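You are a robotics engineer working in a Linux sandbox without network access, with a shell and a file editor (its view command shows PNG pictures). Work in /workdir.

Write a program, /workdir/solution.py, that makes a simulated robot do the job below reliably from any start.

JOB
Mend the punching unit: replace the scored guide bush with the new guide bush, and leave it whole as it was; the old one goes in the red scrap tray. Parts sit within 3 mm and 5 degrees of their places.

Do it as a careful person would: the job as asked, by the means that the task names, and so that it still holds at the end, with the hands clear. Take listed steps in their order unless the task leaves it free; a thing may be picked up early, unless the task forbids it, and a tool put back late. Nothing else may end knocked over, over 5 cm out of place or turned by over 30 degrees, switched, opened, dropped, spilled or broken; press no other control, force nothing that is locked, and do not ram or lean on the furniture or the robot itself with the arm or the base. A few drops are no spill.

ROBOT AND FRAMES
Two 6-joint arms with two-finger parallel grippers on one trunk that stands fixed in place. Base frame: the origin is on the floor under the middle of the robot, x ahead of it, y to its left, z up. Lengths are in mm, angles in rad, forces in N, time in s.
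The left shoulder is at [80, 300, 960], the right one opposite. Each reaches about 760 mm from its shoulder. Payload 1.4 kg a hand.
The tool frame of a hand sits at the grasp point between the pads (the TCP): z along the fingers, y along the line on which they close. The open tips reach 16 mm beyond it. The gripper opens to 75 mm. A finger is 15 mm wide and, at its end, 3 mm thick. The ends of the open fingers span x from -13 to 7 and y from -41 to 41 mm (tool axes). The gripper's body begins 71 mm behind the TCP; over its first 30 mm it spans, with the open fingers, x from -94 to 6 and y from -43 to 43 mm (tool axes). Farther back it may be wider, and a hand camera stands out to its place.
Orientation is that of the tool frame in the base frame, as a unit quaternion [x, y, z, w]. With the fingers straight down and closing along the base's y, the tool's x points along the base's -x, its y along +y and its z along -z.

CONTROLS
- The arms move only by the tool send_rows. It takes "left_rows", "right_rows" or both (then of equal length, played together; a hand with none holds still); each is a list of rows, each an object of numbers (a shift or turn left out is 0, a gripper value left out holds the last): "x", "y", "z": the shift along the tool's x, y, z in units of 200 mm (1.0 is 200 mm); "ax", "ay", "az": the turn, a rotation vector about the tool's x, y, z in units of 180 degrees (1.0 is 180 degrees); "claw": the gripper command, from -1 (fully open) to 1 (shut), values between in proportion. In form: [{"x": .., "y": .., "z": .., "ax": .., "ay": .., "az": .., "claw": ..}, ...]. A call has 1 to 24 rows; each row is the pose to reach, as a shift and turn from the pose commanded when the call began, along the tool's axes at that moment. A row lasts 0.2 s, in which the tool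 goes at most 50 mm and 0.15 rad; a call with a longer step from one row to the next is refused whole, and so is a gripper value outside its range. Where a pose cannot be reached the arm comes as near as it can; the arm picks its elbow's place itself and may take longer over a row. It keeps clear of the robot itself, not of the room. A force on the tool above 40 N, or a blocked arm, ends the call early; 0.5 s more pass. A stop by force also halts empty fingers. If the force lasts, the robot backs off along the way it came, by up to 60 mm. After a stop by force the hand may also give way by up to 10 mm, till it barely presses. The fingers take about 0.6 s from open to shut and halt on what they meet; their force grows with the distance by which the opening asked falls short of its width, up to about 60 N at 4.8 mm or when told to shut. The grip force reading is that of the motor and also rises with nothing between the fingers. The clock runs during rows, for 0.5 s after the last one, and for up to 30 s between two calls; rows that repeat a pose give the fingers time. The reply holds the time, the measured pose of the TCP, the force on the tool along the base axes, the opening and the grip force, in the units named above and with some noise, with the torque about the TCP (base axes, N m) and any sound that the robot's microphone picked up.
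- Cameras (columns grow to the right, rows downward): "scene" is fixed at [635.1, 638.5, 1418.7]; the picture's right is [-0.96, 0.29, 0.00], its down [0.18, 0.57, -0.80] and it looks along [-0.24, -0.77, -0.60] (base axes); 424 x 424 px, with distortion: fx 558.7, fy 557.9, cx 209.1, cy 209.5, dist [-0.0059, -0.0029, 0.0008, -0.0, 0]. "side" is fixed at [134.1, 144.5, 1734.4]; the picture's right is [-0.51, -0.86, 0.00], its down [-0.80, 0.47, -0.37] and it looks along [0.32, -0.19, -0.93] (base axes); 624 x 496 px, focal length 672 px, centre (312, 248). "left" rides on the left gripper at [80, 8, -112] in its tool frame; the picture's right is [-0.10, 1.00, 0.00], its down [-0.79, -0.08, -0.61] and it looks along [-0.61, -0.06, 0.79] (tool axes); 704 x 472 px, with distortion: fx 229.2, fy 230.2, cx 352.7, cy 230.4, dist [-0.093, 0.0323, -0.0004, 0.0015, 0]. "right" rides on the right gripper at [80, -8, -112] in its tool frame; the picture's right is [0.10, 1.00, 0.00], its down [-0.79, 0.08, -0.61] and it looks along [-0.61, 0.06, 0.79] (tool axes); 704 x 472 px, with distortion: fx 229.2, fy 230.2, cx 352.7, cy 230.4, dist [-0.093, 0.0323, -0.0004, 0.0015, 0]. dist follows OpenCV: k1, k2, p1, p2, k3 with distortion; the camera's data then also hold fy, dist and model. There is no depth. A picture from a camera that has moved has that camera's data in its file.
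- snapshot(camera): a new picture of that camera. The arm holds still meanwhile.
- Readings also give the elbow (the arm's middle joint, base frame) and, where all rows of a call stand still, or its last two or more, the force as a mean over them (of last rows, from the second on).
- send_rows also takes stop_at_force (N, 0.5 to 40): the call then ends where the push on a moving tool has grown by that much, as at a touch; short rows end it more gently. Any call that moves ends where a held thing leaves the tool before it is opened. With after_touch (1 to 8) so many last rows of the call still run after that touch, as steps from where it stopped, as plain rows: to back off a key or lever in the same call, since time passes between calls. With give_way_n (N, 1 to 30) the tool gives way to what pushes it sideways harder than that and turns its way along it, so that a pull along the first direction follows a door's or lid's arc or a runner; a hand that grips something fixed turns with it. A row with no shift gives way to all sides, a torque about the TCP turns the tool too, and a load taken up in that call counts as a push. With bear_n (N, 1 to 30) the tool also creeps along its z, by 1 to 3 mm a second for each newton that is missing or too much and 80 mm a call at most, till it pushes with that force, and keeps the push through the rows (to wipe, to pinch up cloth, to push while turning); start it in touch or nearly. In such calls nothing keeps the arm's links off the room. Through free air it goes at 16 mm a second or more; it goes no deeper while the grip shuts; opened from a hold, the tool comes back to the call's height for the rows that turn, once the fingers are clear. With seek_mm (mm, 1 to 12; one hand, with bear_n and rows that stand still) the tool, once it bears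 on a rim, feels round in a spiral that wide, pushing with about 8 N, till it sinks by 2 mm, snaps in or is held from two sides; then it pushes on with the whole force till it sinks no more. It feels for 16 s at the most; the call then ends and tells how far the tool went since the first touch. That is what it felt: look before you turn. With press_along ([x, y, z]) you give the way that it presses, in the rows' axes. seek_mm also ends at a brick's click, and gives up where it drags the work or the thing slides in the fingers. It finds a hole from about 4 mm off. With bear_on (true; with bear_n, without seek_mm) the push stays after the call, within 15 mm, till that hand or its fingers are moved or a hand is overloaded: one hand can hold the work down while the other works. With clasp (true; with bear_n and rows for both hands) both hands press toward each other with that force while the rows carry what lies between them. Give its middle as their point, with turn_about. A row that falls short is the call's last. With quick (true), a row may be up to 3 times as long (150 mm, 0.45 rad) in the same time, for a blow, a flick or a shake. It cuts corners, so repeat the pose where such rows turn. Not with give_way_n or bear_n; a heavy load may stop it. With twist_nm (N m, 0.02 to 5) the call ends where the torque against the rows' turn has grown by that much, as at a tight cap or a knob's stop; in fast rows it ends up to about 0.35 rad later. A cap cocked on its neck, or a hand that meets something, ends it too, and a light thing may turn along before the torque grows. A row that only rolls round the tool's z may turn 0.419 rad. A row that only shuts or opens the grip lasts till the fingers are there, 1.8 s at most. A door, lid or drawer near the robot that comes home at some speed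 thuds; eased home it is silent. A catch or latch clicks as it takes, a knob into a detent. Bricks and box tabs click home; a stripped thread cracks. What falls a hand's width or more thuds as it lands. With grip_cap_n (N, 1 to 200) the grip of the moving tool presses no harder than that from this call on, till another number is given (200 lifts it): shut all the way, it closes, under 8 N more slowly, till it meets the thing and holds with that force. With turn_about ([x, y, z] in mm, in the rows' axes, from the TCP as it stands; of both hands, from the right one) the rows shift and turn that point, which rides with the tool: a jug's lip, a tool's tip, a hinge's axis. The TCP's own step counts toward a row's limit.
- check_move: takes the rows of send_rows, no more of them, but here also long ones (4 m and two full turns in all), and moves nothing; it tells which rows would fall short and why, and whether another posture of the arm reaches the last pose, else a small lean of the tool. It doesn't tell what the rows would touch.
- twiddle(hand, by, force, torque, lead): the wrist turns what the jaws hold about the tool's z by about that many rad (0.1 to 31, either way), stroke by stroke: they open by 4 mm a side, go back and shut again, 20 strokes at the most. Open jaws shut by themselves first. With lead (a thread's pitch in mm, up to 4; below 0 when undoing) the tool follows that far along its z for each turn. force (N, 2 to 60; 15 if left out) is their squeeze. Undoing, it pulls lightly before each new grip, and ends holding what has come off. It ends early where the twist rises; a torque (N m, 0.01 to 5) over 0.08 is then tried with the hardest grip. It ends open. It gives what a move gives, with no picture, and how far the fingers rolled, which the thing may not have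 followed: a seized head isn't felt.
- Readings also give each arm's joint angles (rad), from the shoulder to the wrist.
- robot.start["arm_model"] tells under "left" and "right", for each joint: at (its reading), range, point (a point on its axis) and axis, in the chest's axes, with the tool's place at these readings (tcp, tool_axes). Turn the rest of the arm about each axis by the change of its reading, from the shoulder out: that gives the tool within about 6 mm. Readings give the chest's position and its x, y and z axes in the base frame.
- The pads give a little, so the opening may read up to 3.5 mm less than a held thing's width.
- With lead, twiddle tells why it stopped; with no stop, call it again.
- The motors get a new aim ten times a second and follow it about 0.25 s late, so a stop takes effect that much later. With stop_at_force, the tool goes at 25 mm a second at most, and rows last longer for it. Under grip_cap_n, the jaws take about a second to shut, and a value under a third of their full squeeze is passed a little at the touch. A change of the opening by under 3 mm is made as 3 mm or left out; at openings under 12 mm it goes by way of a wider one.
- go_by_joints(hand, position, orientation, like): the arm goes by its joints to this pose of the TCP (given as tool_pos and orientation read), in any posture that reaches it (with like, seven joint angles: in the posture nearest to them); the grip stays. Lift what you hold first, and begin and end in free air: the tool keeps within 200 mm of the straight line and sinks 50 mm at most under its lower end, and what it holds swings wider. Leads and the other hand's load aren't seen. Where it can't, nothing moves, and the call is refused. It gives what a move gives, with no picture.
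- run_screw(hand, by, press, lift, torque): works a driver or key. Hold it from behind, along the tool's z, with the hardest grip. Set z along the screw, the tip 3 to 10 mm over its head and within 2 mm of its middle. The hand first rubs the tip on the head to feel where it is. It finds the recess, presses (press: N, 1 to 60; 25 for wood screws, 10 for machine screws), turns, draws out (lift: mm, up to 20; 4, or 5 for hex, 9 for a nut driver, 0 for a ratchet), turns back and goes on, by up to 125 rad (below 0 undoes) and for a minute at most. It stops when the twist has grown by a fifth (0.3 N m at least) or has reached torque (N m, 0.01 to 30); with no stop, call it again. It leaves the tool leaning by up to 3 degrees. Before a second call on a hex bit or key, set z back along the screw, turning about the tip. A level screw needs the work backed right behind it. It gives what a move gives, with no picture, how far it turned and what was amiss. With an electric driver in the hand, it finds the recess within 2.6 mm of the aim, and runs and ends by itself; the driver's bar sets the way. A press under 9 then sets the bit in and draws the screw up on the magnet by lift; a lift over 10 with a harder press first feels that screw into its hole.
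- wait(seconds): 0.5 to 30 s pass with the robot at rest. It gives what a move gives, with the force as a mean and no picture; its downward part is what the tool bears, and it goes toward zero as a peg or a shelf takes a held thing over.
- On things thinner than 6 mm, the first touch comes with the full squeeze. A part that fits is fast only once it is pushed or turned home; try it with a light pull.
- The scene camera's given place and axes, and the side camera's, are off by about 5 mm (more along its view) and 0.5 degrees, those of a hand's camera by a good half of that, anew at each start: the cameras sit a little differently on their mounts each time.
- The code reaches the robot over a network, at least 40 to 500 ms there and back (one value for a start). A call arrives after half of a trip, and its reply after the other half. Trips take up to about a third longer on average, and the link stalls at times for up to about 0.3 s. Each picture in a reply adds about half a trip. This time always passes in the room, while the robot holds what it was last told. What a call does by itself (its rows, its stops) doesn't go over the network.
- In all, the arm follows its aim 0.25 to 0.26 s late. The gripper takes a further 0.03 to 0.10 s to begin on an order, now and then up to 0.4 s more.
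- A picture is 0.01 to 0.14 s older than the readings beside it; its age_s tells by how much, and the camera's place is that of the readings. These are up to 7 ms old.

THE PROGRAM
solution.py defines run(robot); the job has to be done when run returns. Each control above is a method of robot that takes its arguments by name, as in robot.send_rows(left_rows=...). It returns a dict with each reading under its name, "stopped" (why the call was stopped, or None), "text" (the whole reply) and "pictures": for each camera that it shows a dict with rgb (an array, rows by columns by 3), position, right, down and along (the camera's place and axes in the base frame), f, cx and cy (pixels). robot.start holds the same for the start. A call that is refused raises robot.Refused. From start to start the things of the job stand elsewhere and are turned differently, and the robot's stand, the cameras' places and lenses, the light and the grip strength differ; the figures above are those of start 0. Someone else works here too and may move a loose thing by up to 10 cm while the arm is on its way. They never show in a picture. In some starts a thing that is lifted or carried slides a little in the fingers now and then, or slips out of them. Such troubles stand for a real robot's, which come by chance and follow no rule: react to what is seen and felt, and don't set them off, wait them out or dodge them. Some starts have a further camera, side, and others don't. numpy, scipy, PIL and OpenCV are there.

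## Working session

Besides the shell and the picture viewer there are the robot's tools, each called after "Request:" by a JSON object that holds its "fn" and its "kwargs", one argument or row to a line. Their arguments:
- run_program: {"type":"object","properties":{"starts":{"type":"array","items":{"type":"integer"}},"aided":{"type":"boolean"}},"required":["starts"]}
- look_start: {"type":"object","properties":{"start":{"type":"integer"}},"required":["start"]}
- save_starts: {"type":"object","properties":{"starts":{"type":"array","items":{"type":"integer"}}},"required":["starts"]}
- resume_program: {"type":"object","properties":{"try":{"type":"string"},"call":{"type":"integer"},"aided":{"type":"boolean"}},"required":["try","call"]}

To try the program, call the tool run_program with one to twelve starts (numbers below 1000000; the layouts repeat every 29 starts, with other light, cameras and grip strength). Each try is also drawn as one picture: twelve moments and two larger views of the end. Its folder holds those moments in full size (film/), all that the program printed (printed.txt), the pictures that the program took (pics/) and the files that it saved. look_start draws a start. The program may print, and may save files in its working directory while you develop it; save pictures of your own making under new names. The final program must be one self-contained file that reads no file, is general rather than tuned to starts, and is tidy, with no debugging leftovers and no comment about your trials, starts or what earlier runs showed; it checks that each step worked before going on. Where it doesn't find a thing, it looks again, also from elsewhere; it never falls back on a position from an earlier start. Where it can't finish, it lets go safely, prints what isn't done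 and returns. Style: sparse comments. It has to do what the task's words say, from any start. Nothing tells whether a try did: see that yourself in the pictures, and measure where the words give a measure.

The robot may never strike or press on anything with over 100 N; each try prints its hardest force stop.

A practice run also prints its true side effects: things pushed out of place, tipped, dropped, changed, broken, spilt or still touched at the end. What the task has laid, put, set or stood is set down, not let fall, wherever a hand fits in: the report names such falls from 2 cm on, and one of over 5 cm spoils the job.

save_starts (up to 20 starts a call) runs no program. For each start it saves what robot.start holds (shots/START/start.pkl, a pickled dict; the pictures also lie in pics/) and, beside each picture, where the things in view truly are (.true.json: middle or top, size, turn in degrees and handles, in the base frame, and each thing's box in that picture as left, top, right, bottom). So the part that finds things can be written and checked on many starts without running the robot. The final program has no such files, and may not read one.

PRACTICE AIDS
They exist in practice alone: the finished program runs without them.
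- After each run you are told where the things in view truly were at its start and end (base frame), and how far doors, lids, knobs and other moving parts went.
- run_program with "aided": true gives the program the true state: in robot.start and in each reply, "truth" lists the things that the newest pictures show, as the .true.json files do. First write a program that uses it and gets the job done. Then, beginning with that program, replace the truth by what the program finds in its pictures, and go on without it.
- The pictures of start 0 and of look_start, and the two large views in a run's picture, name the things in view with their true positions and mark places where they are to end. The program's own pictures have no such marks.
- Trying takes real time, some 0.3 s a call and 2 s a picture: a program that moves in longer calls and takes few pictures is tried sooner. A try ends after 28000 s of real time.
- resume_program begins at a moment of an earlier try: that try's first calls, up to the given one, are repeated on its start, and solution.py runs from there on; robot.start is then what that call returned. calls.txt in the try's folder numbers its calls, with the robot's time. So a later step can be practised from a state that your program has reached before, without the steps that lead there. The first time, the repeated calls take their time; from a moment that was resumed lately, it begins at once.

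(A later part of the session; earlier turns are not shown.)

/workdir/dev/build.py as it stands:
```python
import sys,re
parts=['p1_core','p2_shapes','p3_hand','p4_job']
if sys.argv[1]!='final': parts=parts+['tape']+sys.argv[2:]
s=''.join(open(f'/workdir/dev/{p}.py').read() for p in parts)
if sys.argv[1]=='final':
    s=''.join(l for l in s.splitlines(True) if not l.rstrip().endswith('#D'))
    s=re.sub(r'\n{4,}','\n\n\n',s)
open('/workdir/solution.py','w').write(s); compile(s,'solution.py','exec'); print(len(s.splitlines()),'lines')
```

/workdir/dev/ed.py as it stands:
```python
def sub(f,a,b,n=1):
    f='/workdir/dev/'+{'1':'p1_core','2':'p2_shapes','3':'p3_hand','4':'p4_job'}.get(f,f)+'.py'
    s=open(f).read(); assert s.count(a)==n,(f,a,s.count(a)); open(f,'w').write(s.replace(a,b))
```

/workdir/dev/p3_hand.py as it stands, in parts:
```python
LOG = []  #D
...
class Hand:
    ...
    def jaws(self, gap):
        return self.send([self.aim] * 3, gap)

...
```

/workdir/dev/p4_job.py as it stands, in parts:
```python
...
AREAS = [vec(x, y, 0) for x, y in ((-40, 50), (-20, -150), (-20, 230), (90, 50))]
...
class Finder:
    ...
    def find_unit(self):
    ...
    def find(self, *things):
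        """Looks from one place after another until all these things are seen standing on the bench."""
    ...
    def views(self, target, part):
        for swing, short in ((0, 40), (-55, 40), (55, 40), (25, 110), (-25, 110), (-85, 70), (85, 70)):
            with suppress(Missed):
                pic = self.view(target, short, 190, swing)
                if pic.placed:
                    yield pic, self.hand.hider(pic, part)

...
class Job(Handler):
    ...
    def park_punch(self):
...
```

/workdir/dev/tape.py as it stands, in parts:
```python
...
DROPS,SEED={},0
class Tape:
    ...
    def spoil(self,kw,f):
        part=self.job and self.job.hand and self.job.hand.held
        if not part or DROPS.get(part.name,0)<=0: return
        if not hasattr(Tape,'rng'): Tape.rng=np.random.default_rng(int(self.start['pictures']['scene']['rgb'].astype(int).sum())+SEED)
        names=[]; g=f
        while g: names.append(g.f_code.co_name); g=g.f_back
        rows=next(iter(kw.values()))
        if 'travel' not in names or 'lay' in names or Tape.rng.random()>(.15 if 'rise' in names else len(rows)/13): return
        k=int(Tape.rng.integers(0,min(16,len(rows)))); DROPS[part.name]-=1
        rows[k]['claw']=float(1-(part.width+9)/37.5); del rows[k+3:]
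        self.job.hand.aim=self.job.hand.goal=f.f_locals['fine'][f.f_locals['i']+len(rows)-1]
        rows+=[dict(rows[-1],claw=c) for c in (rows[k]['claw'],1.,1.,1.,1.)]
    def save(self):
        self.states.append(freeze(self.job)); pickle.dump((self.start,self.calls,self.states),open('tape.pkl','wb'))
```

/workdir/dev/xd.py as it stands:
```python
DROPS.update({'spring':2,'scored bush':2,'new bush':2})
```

```bash
cd /workdir; python3 dev/sum.py runs/034* | grep -v unplaced; python3 dev/show.py 034_start14 3 14 s | cut -c1-170
```

```text
== 034_start10 
== 034_start11 
== 034_start14 Trouble: the collar has come off the punch | Not done: take out the punch and its collar; take off the spring; put the scored bush in the scrap tray; fit the new bush; put back the spring; put back the punch and its collar | 
  STOP stopped in row 6 (right hand): the held thing left the tool; the comma
 7 c24 drop punch (11 -46 150)
  11 any 84 0.98 0.55 other 84 0.8 0.42
== 034_start15 
  STOP stopped in row 6 (right hand): the held thing left the tool; the comma
 30 c113 drop scored bush (22 7 86)
  33 any 1 0.74 0.36 other 79 0.65 0.38
  36 any 3 1.0 0.92 other 81 0.78 0.43
  found scored bush (1 -0 91) t0 err (-0 -1 -1) T 3
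== 034_start19 
== 034_start21 
== 034_start23 
== 034_start26 
3 c8 grasp 0.94/295 tcp(-12.3 2.0 144.8) g56.1 
      c9 n5 t47 tcp(-2.2 -1.0 159.3) lag(-0.8 1.5 3.5) F(-5.0 -1.2 -0.7) Mz-0.03 g56.1  
4 c10 close_in 0.95/311 tcp(-1.8 -1.3 159.1) g56.1 
      c11 n2 t48 tcp(-1.7 -1.4 152.5) lag(1.3 0.0 7.4) F(0.0 0.3 1.2) Mz-0.04 g56.1  
      c12 n1 t49 tcp(-3.4 -1.0 149.6) lag(0.0 0.3 6.9) F(0.1 0.3 2.1) Mz-0.07 g56.1  
      c13 n1 t49 tcp(-3.0 -1.1 149.1) lag(0.1 0.3 7.8) F(1.1 0.3 2.3) Mz-0.05 g56.1  
      c14 n1 t50 tcp(-2.7 -0.9 147.5) lag(0.2 0.5 8.3) F(0.3 0.5 1.9) Mz-0.06 g56.1  
      c15 n1 t51 tcp(-3.3 -1.0 145.4) lag(-0.4 0.5 8.0) F(-1.7 -0.9 0.8) Mz-0.02 g56.1  
5 c16 close_in 0.94/304 tcp(-2.8 -1.0 145.2) g56.1 
   miss punch 0 (0.1 -0.2 -0.3)
      c17 n3 t53 tcp(-2.9 -1.6 145.3) lag(-0.0 0.3 7.6) F(0.4 -0.2 1.8) Mz-0.01 g32.7  
6 c18 grasp 0.95/312 tcp(-2.5 -1.3 144.9) g32.7 
      c19 n6 t55 tcp(-3.8 -1.5 165.3) lag(-2.4 -1.3 -13.0) F(3.2 1.4 -3.0) Mz0.01 g32.7  
      c20 n7 t57 tcp(-4.1 -1.2 190.6) lag(-2.5 -0.8 -15.4) F(-2.1 -0.7 -3.4) Mz0.02 g32.7  
      c21 n7 t59 tcp(-3.6 -1.4 216.4) lag(-1.8 -0.6 -3.8) F(-4.1 -1.9 -3.0) Mz-0.01 g32.7  
      c22 n7 t61 tcp(-4.2 -1.8 240.0) lag(-2.3 -0.9 -3.6) F(-5.8 -1.6 -3.4) Mz-0.01 g32.7  
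7 c23 lift 0.84/279 tcp(-2.8 -2.8 238.2) g32.7 part(-1.2 -1.3 139.2) tilt(0.6 -0.2) err(0.6 -1.1 -0.8) T0 held 0.89 217 (0.8 0.6 -0.0) (0.3 -0.3 -0.0)
      c24 n17 t64 tcp(6.8 -48.3 248.6) lag(-8.2 47.2 99.8) F(-0.2 -0.2 0.5) Mz-0.05 g0.0 stopped in row 6 (right hand): the held thing left the tool; the commanded pose i
   drop punch (11.3 -45.9 149.7)
   astray the punch slipped out of the fingers
      c25 n6 t66 tcp(13.2 -49.7 296.5) lag(1.3 -0.5 -9.6) F(-0.9 -0.8 -3.0) Mz0.01 g0.0  
      c26 n6 t68 tcp(-27.3 -59.4 291.2) lag(-0.1 -0.4 5.1) F(-6.5 -2.3 -3.6) Mz-0.01 g0.0  
8 c27 views 0.94/310 tcp(-26.2 -60.9 290.5) g0.0 along 0.01 6.5
      c28 n2 t69 tcp(-26.8 -61.9 297.0) lag(0.2 0.2 -4.7) F(5.0 1.6 2.5) Mz-0.02 g0.0  
      c29 n14 t73 tcp(-19.5 -23.1 299.9) lag(0.8 -1.6 4.7) F(-0.8 -1.4 -0.5) Mz0.02 g0.0  
9 c30 views 0.99/145 tcp(-19.4 -21.4 301.6) g0.0 along 0.04 0.0
      c31 n2 t74 tcp(-19.3 -22.4 307.5) lag(0.9 -0.6 -5.1) F(4.3 1.8 2.5) Mz-0.04 g0.0  
      c32 n24 t81 tcp(-1.6 -78.0 308.6) lag(-0.6 0.3 2.5) F(-8.9 -0.4 -6.0) Mz-0.06 g0.0  
      c33 n4 t82 tcp(-0.0 -83.8 307.8) lag(-0.9 0.1 1.9) F(-2.9 0.8 -1.5) Mz-0.03 g0.0  
10 c34 views 0.56/179 tcp(0.9 -83.3 307.9) g0.0 
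      c35 n10 t86 tcp(-68.1 -121.1 189.3) lag(-0.7 1.8 -1.6) F(1.2 0.4 0.2) Mz0.05 g0.0  
11 c36 views 0.95/255 tcp(-69.6 -118.5 188.9) g0.0 any 84 0.82 0.29 (99.2 -141.0 9.7) 0|any 84 0.81 0.29 (99.6 -134.4 9.6) 0|any 84 0.7 0.27 (105.8 -95.4 10.0) 0|any 84 0
      c37 n3 t117 tcp(-70.6 -119.8 188.8) lag(-1.3 1.1 -1.8) F(-0.6 0.2 0.3) Mz0.03 g20.1  
      c38 n8 t120 tcp(-70.9 -120.0 249.7) lag(-0.1 0.0 -7.3) F(-1.0 0.4 -1.8) Mz0.0 g20.1  
```

View /workdir/runs/034_start14/film.png

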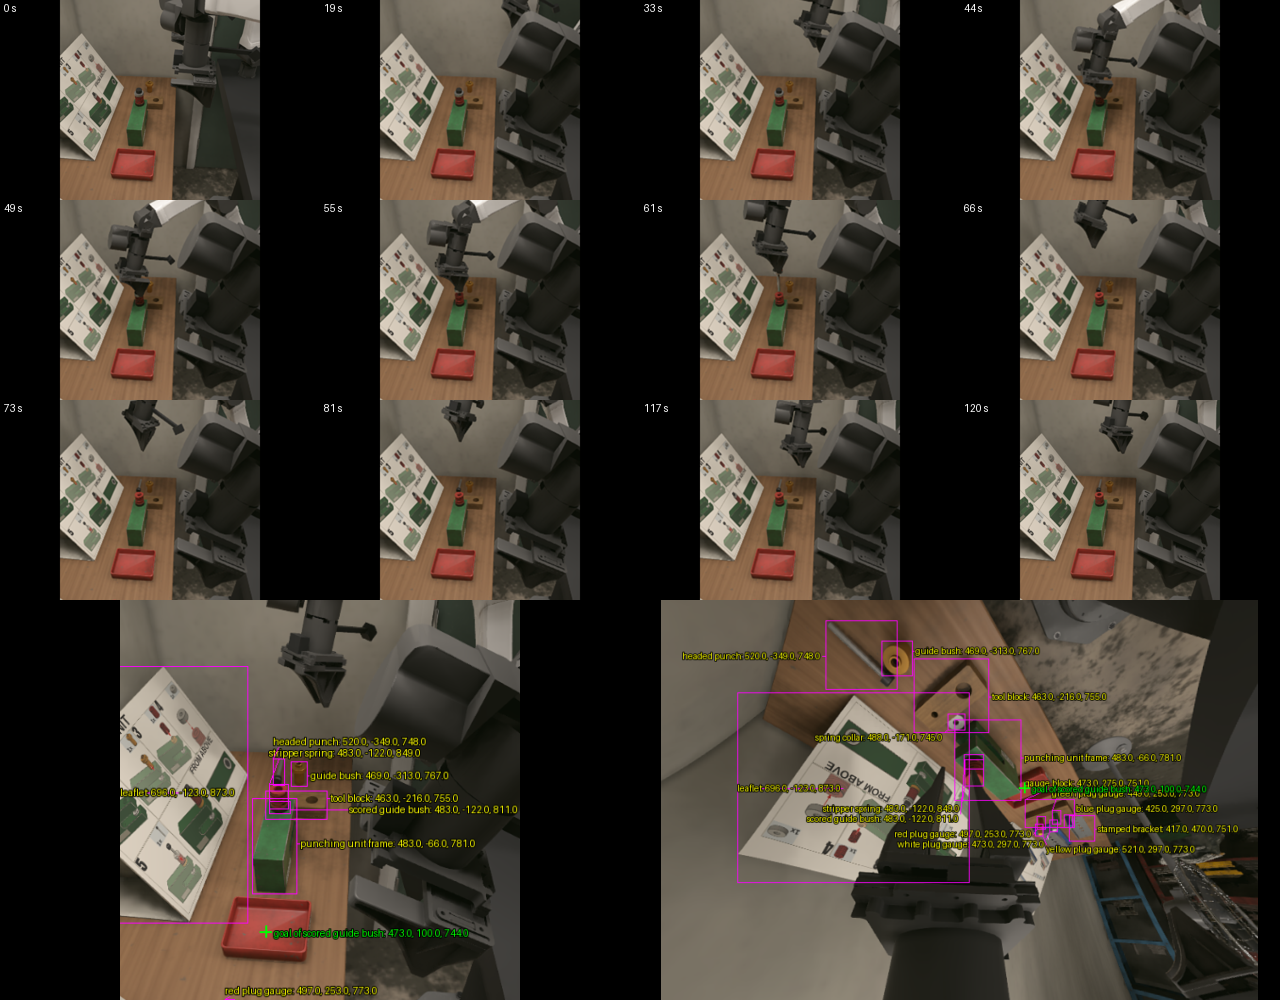

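```bash
cd /workdir; cat > dev/xp.py <<'E'


DROPS.update({'punch': 1})
def run(robot):
    robot = Tape(robot); job = Job(robot)
    try:
        job.find_unit(); job.find(job.new, job.block, job.tray)
        try: job.park_punch()
        except Astray: pass
        job.hand.jaws(75)
        for target in (job.punch.p, AREAS[1]): list(islice(job.views(target, job.punch), 3))
    except Trouble as t:
        print('Trouble', t)
    finally:
        pickle.dump(LOG, open('log.pkl', 'wb')); robot.save()
E
python3 - <<'E'
exec(open('/workdir/dev/ed.py').read())
sub('tape',"""        if 'travel' not in names or 'lay' in names or Tape.rng.random()>(.15 if 'rise' in names else len(rows)/13): return
        k=int(Tape.rng.integers(0,min(16,len(rows)))); DROPS[part.name]-=1""","""        if 'travel' not in names or 'lay' in names or Tape.rng.random()>(.15 if 'rise' in names else len(rows)/13): return
        k=int(Tape.rng.integers(0,min(11 if part.name=='punch' else 16,len(rows)))); DROPS[part.name]-=1""")
E
python3 dev/build.py dev xp
```

```text
1694 lines
```

Request:
{"fn": "run_program", "kwargs": {
  "starts": [1,2,5,6,7,12,13,20],
  "aided": true
}}

```text
start 1: the program ran to its end; ended at 121 s after 52 calls; force stops 0; side effects: none; picture: runs/035_start1/film.png
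truly, at the start (base frame, mm): guide bush middle [489.0, -293.0, 767.0], turned -157.0 degrees; stripper spring middle [483.0, -122.0, 849.0], turned -90.0 degrees; spring collar middle [483.0, -122.0, 871.0], turned -90.0 degrees; headed punch middle [483.0, -122.0, 838.0], turned -90.0 degrees; scored guide bush middle [483.0, -122.0, 811.0], turned -90.0 degrees; red scrap tray top [473.0, 100.0, 744.0], turned -90.0 degrees; tool block middle [463.0, -215.0, 755.0], turned -90.0 degrees; punching unit frame middle [483.0, -66.0, 781.0], turned -90.0 degrees; scrap tray middle [473.0, 100.0, 754.0], turned -90.0 degrees; green plug gauge middle [449.0, 253.0, 773.0], turned -90.0 degrees; blue plug gauge middle [425.0, 297.0, 773.0], turned -90.0 degrees; red plug gauge middle [497.0, 253.0, 773.0], turned -90.0 degrees; white plug gauge middle [473.0, 297.0, 773.0], turned -90.0 degrees; gauge block middle [473.0, 275.0, 751.0], turned -90.0 degrees; yellow plug gauge middle [521.0, 297.0, 773.0], turned -90.0 degrees; leaflet middle [680.0, -69.0, 873.0], turned -86.0 degrees
truly, at the end (base frame, mm): guide bush middle [489.0, -293.0, 767.0], turned -157.0 degrees; stripper spring middle [483.0, -122.0, 849.0], turned -90.0 degrees; spring collar middle [484.0, -122.0, 871.0], turned -89.0 degrees; headed punch middle [484.0, -121.0, 891.0], turned -92.0 degrees; scored guide bush middle [483.0, -122.0, 811.0], turned -90.0 degrees; red scrap tray top [473.0, 100.0, 744.0], turned -90.0 degrees; tool block middle [463.0, -215.0, 755.0], turned -90.0 degrees; punching unit frame middle [483.0, -67.0, 781.0], turned -90.0 degrees; blue plug gauge middle [425.0, 297.0, 773.0], turned -90.0 degrees; green plug gauge middle [449.0, 253.0, 773.0], turned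 -90.0 degrees; white plug gauge middle [473.0, 297.0, 773.0], turned -90.0 degrees; leaflet middle [680.0, -69.0, 873.0], turned -86.0 degrees; red plug gauge middle [497.0, 253.0, 773.0], turned -90.0 degrees; gauge block middle [473.0, 275.0, 751.0], turned -90.0 degrees; yellow plug gauge middle [521.0, 297.0, 773.0], turned -90.0 degrees; stamped bracket middle [417.0, 470.0, 751.0], turned -90.0 degrees

start 2: the program ran to its end; ended at 115 s after 44 calls; force stops 0; side effects: none; picture: runs/035_start2/film.png
truly, at the start (base frame, mm): guide bush middle [429.0, -355.0, 767.0], turned -9.0 degrees; stripper spring middle [483.0, -172.0, 849.0], turned -90.0 degrees; spring collar middle [483.0, -172.0, 871.0], turned -90.0 degrees; headed punch middle [483.0, -172.0, 838.0], turned -90.0 degrees; scored guide bush middle [483.0, -172.0, 811.0], turned -90.0 degrees; red scrap tray top [473.0, 50.0, 744.0], turned -90.0 degrees; blue plug gauge middle [425.0, 247.0, 773.0], turned -90.0 degrees; green plug gauge middle [449.0, 203.0, 773.0], turned -90.0 degrees; white plug gauge middle [473.0, 247.0, 773.0], turned -90.0 degrees; tool block middle [463.0, -265.0, 755.0], turned -90.0 degrees; punching unit frame middle [483.0, -116.0, 781.0], turned -90.0 degrees; red plug gauge middle [497.0, 203.0, 773.0], turned -90.0 degrees; stamped bracket middle [417.0, 420.0, 751.0], turned -90.0 degrees; gauge block middle [473.0, 225.0, 751.0], turned -90.0 degrees; yellow plug gauge middle [521.0, 247.0, 773.0], turned -90.0 degrees; leaflet middle [657.0, -200.0, 873.0], turned -90.0 degrees
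truly, at the end (base frame, mm): guide bush middle [429.0, -355.0, 767.0], turned -9.0 degrees; stripper spring middle [483.0, -172.0, 849.0], turned -90.0 degrees; spring collar middle [481.0, -174.0, 871.0], turned -90.0 degrees; headed punch middle [482.0, -173.0, 891.0], turned -95.0 degrees; scored guide bush middle [483.0, -172.0, 811.0], turned -90.0 degrees; red scrap tray top [473.0, 50.0, 744.0], turned -90.0 degrees; tool block middle [463.0, -265.0, 755.0], turned -90.0 degrees; blue plug gauge middle [425.0, 247.0, 773.0], turned -90.0 degrees; green plug gauge middle [449.0, 203.0, 773.0], turned -90.0 degrees; punching unit frame middle [483.0, -117.0, 781.0], turned -90.0 degrees; white plug gauge middle [473.0, 247.0, 773.0], turned -90.0 degrees; stamped bracket middle [417.0, 420.0, 751.0], turned -90.0 degrees; red plug gauge middle [497.0, 203.0, 773.0], turned -90.0 degrees; leaflet middle [657.0, -200.0, 873.0], turned -90.0 degrees; gauge block middle [473.0, 225.0, 751.0], turned -90.0 degrees; yellow plug gauge middle [521.0, 247.0, 773.0], turned -90.0 degrees

start 5: the program ran to its end; ended at 111 s after 42 calls; force stops 0; side effects: none; picture: runs/035_start5/film.png
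truly, at the start (base frame, mm): guide bush middle [421.0, -134.0, 767.0], turned 1.0 degrees; stripper spring middle [483.0, -122.0, 849.0], turned -90.0 degrees; spring collar middle [483.0, -122.0, 871.0], turned -90.0 degrees; headed punch middle [483.0, -122.0, 838.0], turned -90.0 degrees; scored guide bush middle [483.0, -122.0, 811.0], turned -90.0 degrees; red scrap tray top [473.0, 100.0, 744.0], turned -90.0 degrees; tool block middle [463.0, -215.0, 755.0], turned -90.0 degrees; punching unit frame middle [483.0, -66.0, 781.0], turned -90.0 degrees; scrap tray middle [473.0, 100.0, 754.0], turned -90.0 degrees; green plug gauge middle [449.0, 253.0, 773.0], turned -90.0 degrees; blue plug gauge middle [425.0, 297.0, 773.0], turned -90.0 degrees; red plug gauge middle [497.0, 253.0, 773.0], turned -90.0 degrees; white plug gauge middle [473.0, 297.0, 773.0], turned -90.0 degrees; gauge block middle [473.0, 275.0, 751.0], turned -90.0 degrees; leaflet middle [658.0, -99.0, 873.0], turned -89.0 degrees; yellow plug gauge middle [521.0, 297.0, 773.0], turned -90.0 degrees
truly, at the end (base frame, mm): guide bush middle [421.0, -134.0, 767.0], turned 1.0 degrees; stripper spring middle [483.0, -122.0, 849.0], turned -90.0 degrees; spring collar middle [483.0, -122.0, 871.0], turned -89.0 degrees; headed punch middle [483.0, -122.0, 838.0], turned -86.0 degrees; scored guide bush middle [483.0, -122.0, 811.0], turned -90.0 degrees; red scrap tray top [473.0, 100.0, 744.0], turned -90.0 degrees; tool block middle [463.0, -215.0, 755.0], turned -90.0 degrees; punching unit frame middle [483.0, -66.0, 781.0], turned -90.0 degrees; blue plug gauge middle [425.0, 297.0, 773.0], turned -90.0 degrees; leaflet middle [658.0, -99.0, 873.0], turned -89.0 degrees;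 green plug gauge middle [449.0, 253.0, 773.0], turned -90.0 degrees; white plug gauge middle [473.0, 297.0, 773.0], turned -90.0 degrees; red plug gauge middle [497.0, 253.0, 773.0], turned -90.0 degrees; gauge block middle [473.0, 275.0, 751.0], turned -90.0 degrees; yellow plug gauge middle [521.0, 297.0, 773.0], turned -90.0 degrees; stamped bracket middle [417.0, 470.0, 751.0], turned -90.0 degrees

start 6: the program ran to its end; ended at 120 s after 40 calls; force stops 0; side effects: none; picture: runs/035_start6/film.png
truly, at the start (base frame, mm): guide bush middle [502.0, -300.0, 767.0], turned -93.0 degrees; stripper spring middle [483.0, -122.0, 849.0], turned -90.0 degrees; spring collar middle [483.0, -122.0, 871.0], turned -90.0 degrees; headed punch middle [483.0, -122.0, 838.0], turned -90.0 degrees; scored guide bush middle [483.0, -122.0, 811.0], turned -90.0 degrees; red scrap tray top [473.0, 100.0, 744.0], turned -90.0 degrees; tool block middle [463.0, -215.0, 755.0], turned -90.0 degrees; punching unit frame middle [483.0, -66.0, 781.0], turned -90.0 degrees; scrap tray middle [473.0, 100.0, 754.0], turned -90.0 degrees; green plug gauge middle [449.0, 253.0, 773.0], turned -90.0 degrees; blue plug gauge middle [425.0, 297.0, 773.0], turned -90.0 degrees; red plug gauge middle [497.0, 253.0, 773.0], turned -90.0 degrees; white plug gauge middle [473.0, 297.0, 773.0], turned -90.0 degrees; gauge block middle [473.0, 275.0, 751.0], turned -90.0 degrees; yellow plug gauge middle [521.0, 297.0, 773.0], turned -90.0 degrees; leaflet middle [654.0, -194.0, 873.0], turned -92.0 degrees
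truly, at the end (base frame, mm): guide bush middle [502.0, -300.0, 767.0], turned -92.0 degrees; stripper spring middle [483.0, -122.0, 849.0], turned -90.0 degrees; spring collar middle [466.0, -302.0, 757.0], turned -174.0 degrees; headed punch middle [455.0, -333.0, 752.0], turned -166.0 degrees; scored guide bush middle [483.0, -122.0, 811.0], turned -90.0 degrees; red scrap tray top [473.0, 100.0, 744.0], turned -90.0 degrees; tool block middle [463.0, -215.0, 755.0], turned -90.0 degrees; leaflet middle [654.0, -194.0, 873.0], turned -92.0 degrees; punching unit frame middle [483.0, -66.0, 781.0], turned -90.0 degrees; blue plug gauge middle [425.0, 297.0, 773.0], turned -90.0 degrees; green plug gauge middle [449.0, 253.0, 773.0], turned -90.0 degrees; white plug gauge middle [473.0, 297.0, 773.0], turned -90.0 degrees; red plug gauge middle [497.0, 253.0, 773.0], turned -90.0 degrees; gauge block middle [473.0, 275.0, 751.0], turned -90.0 degrees; yellow plug gauge middle [521.0, 297.0, 773.0], turned -90.0 degrees; stamped bracket middle [417.0, 470.0, 751.0], turned -90.0 degrees

start 7: the program ran to its end; ended at 122 s after 44 calls; force stops 0; side effects: none; picture: runs/035_start7/film.png
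truly, at the start (base frame, mm): guide bush middle [403.0, -129.0, 767.0], turned 112.0 degrees; stripper spring middle [483.0, -122.0, 849.0], turned -90.0 degrees; spring collar middle [483.0, -122.0, 871.0], turned -90.0 degrees; headed punch middle [483.0, -122.0, 838.0], turned -90.0 degrees; scored guide bush middle [483.0, -122.0, 811.0], turned -90.0 degrees; red scrap tray top [473.0, 100.0, 744.0], turned -90.0 degrees; tool block middle [463.0, -215.0, 755.0], turned -90.0 degrees; punching unit frame middle [483.0, -66.0, 781.0], turned -90.0 degrees; scrap tray middle [473.0, 100.0, 754.0], turned -90.0 degrees; green plug gauge middle [449.0, 253.0, 773.0], turned -90.0 degrees; blue plug gauge middle [425.0, 297.0, 773.0], turned -90.0 degrees; red plug gauge middle [497.0, 253.0, 773.0], turned -90.0 degrees; white plug gauge middle [473.0, 297.0, 773.0], turned -90.0 degrees; gauge block middle [473.0, 275.0, 751.0], turned -90.0 degrees; leaflet middle [662.0, -140.0, 873.0], turned -89.0 degrees; yellow plug gauge middle [521.0, 297.0, 773.0], turned -90.0 degrees
truly, at the end (base frame, mm): guide bush middle [403.0, -129.0, 767.0], turned 112.0 degrees; stripper spring middle [483.0, -122.0, 849.0], turned -90.0 degrees; spring collar middle [485.0, -169.0, 745.0], turned -96.0 degrees; headed punch middle [484.0, -175.0, 792.0], turned -93.0 degrees; scored guide bush middle [483.0, -122.0, 811.0], turned -90.0 degrees; red scrap tray top [473.0, 100.0, 744.0], turned -90.0 degrees; tool block middle [463.0, -215.0, 755.0], turned -90.0 degrees; punching unit frame middle [483.0, -66.0, 781.0], turned -90.0 degrees; leaflet middle [662.0, -140.0, 873.0], turned -89.0 degrees; blue plug gauge middle [425.0, 297.0, 773.0], turned -90.0 degrees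; green plug gauge middle [449.0, 253.0, 773.0], turned -90.0 degrees; white plug gauge middle [473.0, 297.0, 773.0], turned -90.0 degrees; red plug gauge middle [497.0, 253.0, 773.0], turned -90.0 degrees; gauge block middle [473.0, 275.0, 751.0], turned -90.0 degrees; yellow plug gauge middle [521.0, 297.0, 773.0], turned -90.0 degrees; stamped bracket middle [417.0, 470.0, 751.0], turned -90.0 degrees

start 12: the program ran to its end; ended at 106 s after 39 calls; force stops 0; side effects: none; picture: runs/035_start12/film.png
truly, at the start (base frame, mm): guide bush middle [442.0, -291.0, 767.0], turned -108.0 degrees; stripper spring middle [483.0, -122.0, 849.0], turned -90.0 degrees; spring collar middle [483.0, -122.0, 871.0], turned -90.0 degrees; headed punch middle [483.0, -122.0, 838.0], turned -90.0 degrees; scored guide bush middle [483.0, -122.0, 811.0], turned -90.0 degrees; red scrap tray top [473.0, 100.0, 744.0], turned -90.0 degrees; blue plug gauge middle [425.0, 297.0, 773.0], turned -90.0 degrees; green plug gauge middle [449.0, 253.0, 773.0], turned -90.0 degrees; white plug gauge middle [473.0, 297.0, 773.0], turned -90.0 degrees; red plug gauge middle [497.0, 253.0, 773.0], turned -90.0 degrees; tool block middle [463.0, -215.0, 755.0], turned -90.0 degrees; gauge block middle [473.0, 275.0, 751.0], turned -90.0 degrees; yellow plug gauge middle [521.0, 297.0, 773.0], turned -90.0 degrees; stamped bracket middle [417.0, 470.0, 751.0], turned -90.0 degrees; punching unit frame middle [483.0, -66.0, 781.0], turned -90.0 degrees; scrap tray middle [473.0, 100.0, 754.0], turned -90.0 degrees
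truly, at the end (base frame, mm): guide bush middle [442.0, -291.0, 767.0], turned -108.0 degrees; stripper spring middle [483.0, -122.0, 849.0], turned -90.0 degrees; spring collar middle [492.0, -174.0, 747.0], turned -52.0 degrees; headed punch middle [493.0, -162.0, 791.0], turned -88.0 degrees; scored guide bush middle [483.0, -122.0, 811.0], turned -90.0 degrees; red scrap tray top [473.0, 100.0, 744.0], turned -90.0 degrees; tool block middle [463.0, -216.0, 755.0], turned -91.0 degrees; leaflet middle [681.0, -161.0, 873.0], turned -87.0 degrees; punching unit frame middle [483.0, -67.0, 781.0], turned -90.0 degrees; blue plug gauge middle [425.0, 297.0, 773.0], turned -90.0 degrees; green plug gauge middle [449.0, 253.0, 773.0], turned -90.0 degrees; white plug gauge middle [473.0, 297.0, 773.0], turned -90.0 degrees; red plug gauge middle [497.0, 253.0, 773.0], turned -90.0 degrees; gauge block middle [473.0, 275.0, 751.0], turned -90.0 degrees; yellow plug gauge middle [521.0, 297.0, 773.0], turned -90.0 degrees; stamped bracket middle [417.0, 470.0, 751.0], turned -90.0 degrees

start 13: the program ran to its end; ended at 110 s after 41 calls; force stops 0; side effects: none; picture: runs/035_start13/film.png
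truly, at the start (base frame, mm): guide bush middle [460.0, -297.0, 767.0], turned 131.0 degrees; stripper spring middle [483.0, -122.0, 849.0], turned -90.0 degrees; spring collar middle [483.0, -122.0, 871.0], turned -90.0 degrees; headed punch middle [483.0, -122.0, 838.0], turned -90.0 degrees; scored guide bush middle [483.0, -122.0, 811.0], turned -90.0 degrees; red scrap tray top [473.0, 100.0, 744.0], turned -90.0 degrees; tool block middle [463.0, -215.0, 755.0], turned -90.0 degrees; punching unit frame middle [483.0, -66.0, 781.0], turned -90.0 degrees; scrap tray middle [473.0, 100.0, 754.0], turned -90.0 degrees; green plug gauge middle [449.0, 253.0, 773.0], turned -90.0 degrees; blue plug gauge middle [425.0, 297.0, 773.0], turned -90.0 degrees; red plug gauge middle [497.0, 253.0, 773.0], turned -90.0 degrees; leaflet middle [660.0, -195.0, 873.0], turned -85.0 degrees; white plug gauge middle [473.0, 297.0, 773.0], turned -90.0 degrees; gauge block middle [473.0, 275.0, 751.0], turned -90.0 degrees; yellow plug gauge middle [521.0, 297.0, 773.0], turned -90.0 degrees
truly, at the end (base frame, mm): guide bush middle [460.0, -297.0, 767.0], turned 131.0 degrees; stripper spring middle [483.0, -122.0, 849.0], turned -90.0 degrees; spring collar middle [485.0, -173.0, 746.0], turned -106.0 degrees; headed punch middle [489.0, -166.0, 792.0], turned -98.0 degrees; scored guide bush middle [483.0, -122.0, 811.0], turned -90.0 degrees; red scrap tray top [473.0, 100.0, 744.0], turned -90.0 degrees; tool block middle [463.0, -216.0, 755.0], turned -90.0 degrees; leaflet middle [660.0, -195.0, 873.0], turned -85.0 degrees; punching unit frame middle [483.0, -66.0, 781.0], turned -90.0 degrees; blue plug gauge middle [425.0, 297.0, 773.0], turned -90.0 degrees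; green plug gauge middle [449.0, 253.0, 773.0], turned -90.0 degrees; white plug gauge middle [473.0, 297.0, 773.0], turned -90.0 degrees; red plug gauge middle [497.0, 253.0, 773.0], turned -90.0 degrees; gauge block middle [473.0, 275.0, 751.0], turned -90.0 degrees; yellow plug gauge middle [521.0, 297.0, 773.0], turned -90.0 degrees; stamped bracket middle [417.0, 470.0, 751.0], turned -90.0 degrees

start 20: the program ran to its end; ended at 127 s after 42 calls; force stops 0; side effects: none; picture: runs/035_start20/film.png
truly, at the start (base frame, mm): guide bush middle [422.0, -298.0, 767.0], turned 178.0 degrees; stripper spring middle [483.0, -122.0, 849.0], turned -90.0 degrees; spring collar middle [483.0, -122.0, 871.0], turned -90.0 degrees; headed punch middle [483.0, -122.0, 838.0], turned -90.0 degrees; scored guide bush middle [483.0, -122.0, 811.0], turned -90.0 degrees; red scrap tray top [473.0, 100.0, 744.0], turned -90.0 degrees; tool block middle [463.0, -215.0, 755.0], turned -90.0 degrees; punching unit frame middle [483.0, -66.0, 781.0], turned -90.0 degrees; scrap tray middle [473.0, 100.0, 754.0], turned -90.0 degrees; green plug gauge middle [449.0, 253.0, 773.0], turned -90.0 degrees; blue plug gauge middle [425.0, 297.0, 773.0], turned -90.0 degrees; red plug gauge middle [497.0, 253.0, 773.0], turned -90.0 degrees; white plug gauge middle [473.0, 297.0, 773.0], turned -90.0 degrees; gauge block middle [473.0, 275.0, 751.0], turned -90.0 degrees; yellow plug gauge middle [521.0, 297.0, 773.0], turned -90.0 degrees; leaflet middle [682.0, -151.0, 873.0], turned -90.0 degrees
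truly, at the end (base frame, mm): guide bush middle [422.0, -298.0, 767.0], turned 178.0 degrees; stripper spring middle [483.0, -122.0, 849.0], turned -90.0 degrees; spring collar middle [509.0, -170.0, 745.0], turned -71.0 degrees; headed punch middle [502.0, -397.0, 748.0], turned -16.0 degrees; scored guide bush middle [483.0, -122.0, 811.0], turned -90.0 degrees; red scrap tray top [473.0, 100.0, 744.0], turned -90.0 degrees; tool block middle [463.0, -215.0, 755.0], turned -90.0 degrees; punching unit frame middle [483.0, -67.0, 781.0], turned -90.0 degrees; leaflet middle [682.0, -151.0, 873.0], turned -90.0 degrees; blue plug gauge middle [425.0, 297.0, 773.0], turned -90.0 degrees; green plug gauge middle [449.0, 253.0, 773.0], turned -90.0 degrees; white plug gauge middle [473.0, 297.0, 773.0], turned -90.0 degrees; red plug gauge middle [497.0, 253.0, 773.0], turned -90.0 degrees; gauge block middle [473.0, 275.0, 751.0], turned -90.0 degrees; yellow plug gauge middle [521.0, 297.0, 773.0], turned -90.0 degrees; stamped bracket middle [417.0, 470.0, 751.0], turned -90.0 degrees
```

```bash
cd /workdir
echo "DROPS.update({'spring':1,'scored bush':1,'new bush':1})" > dev/xd.py; python3 dev/build.py dev xd
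```

```text
1680 lines
```

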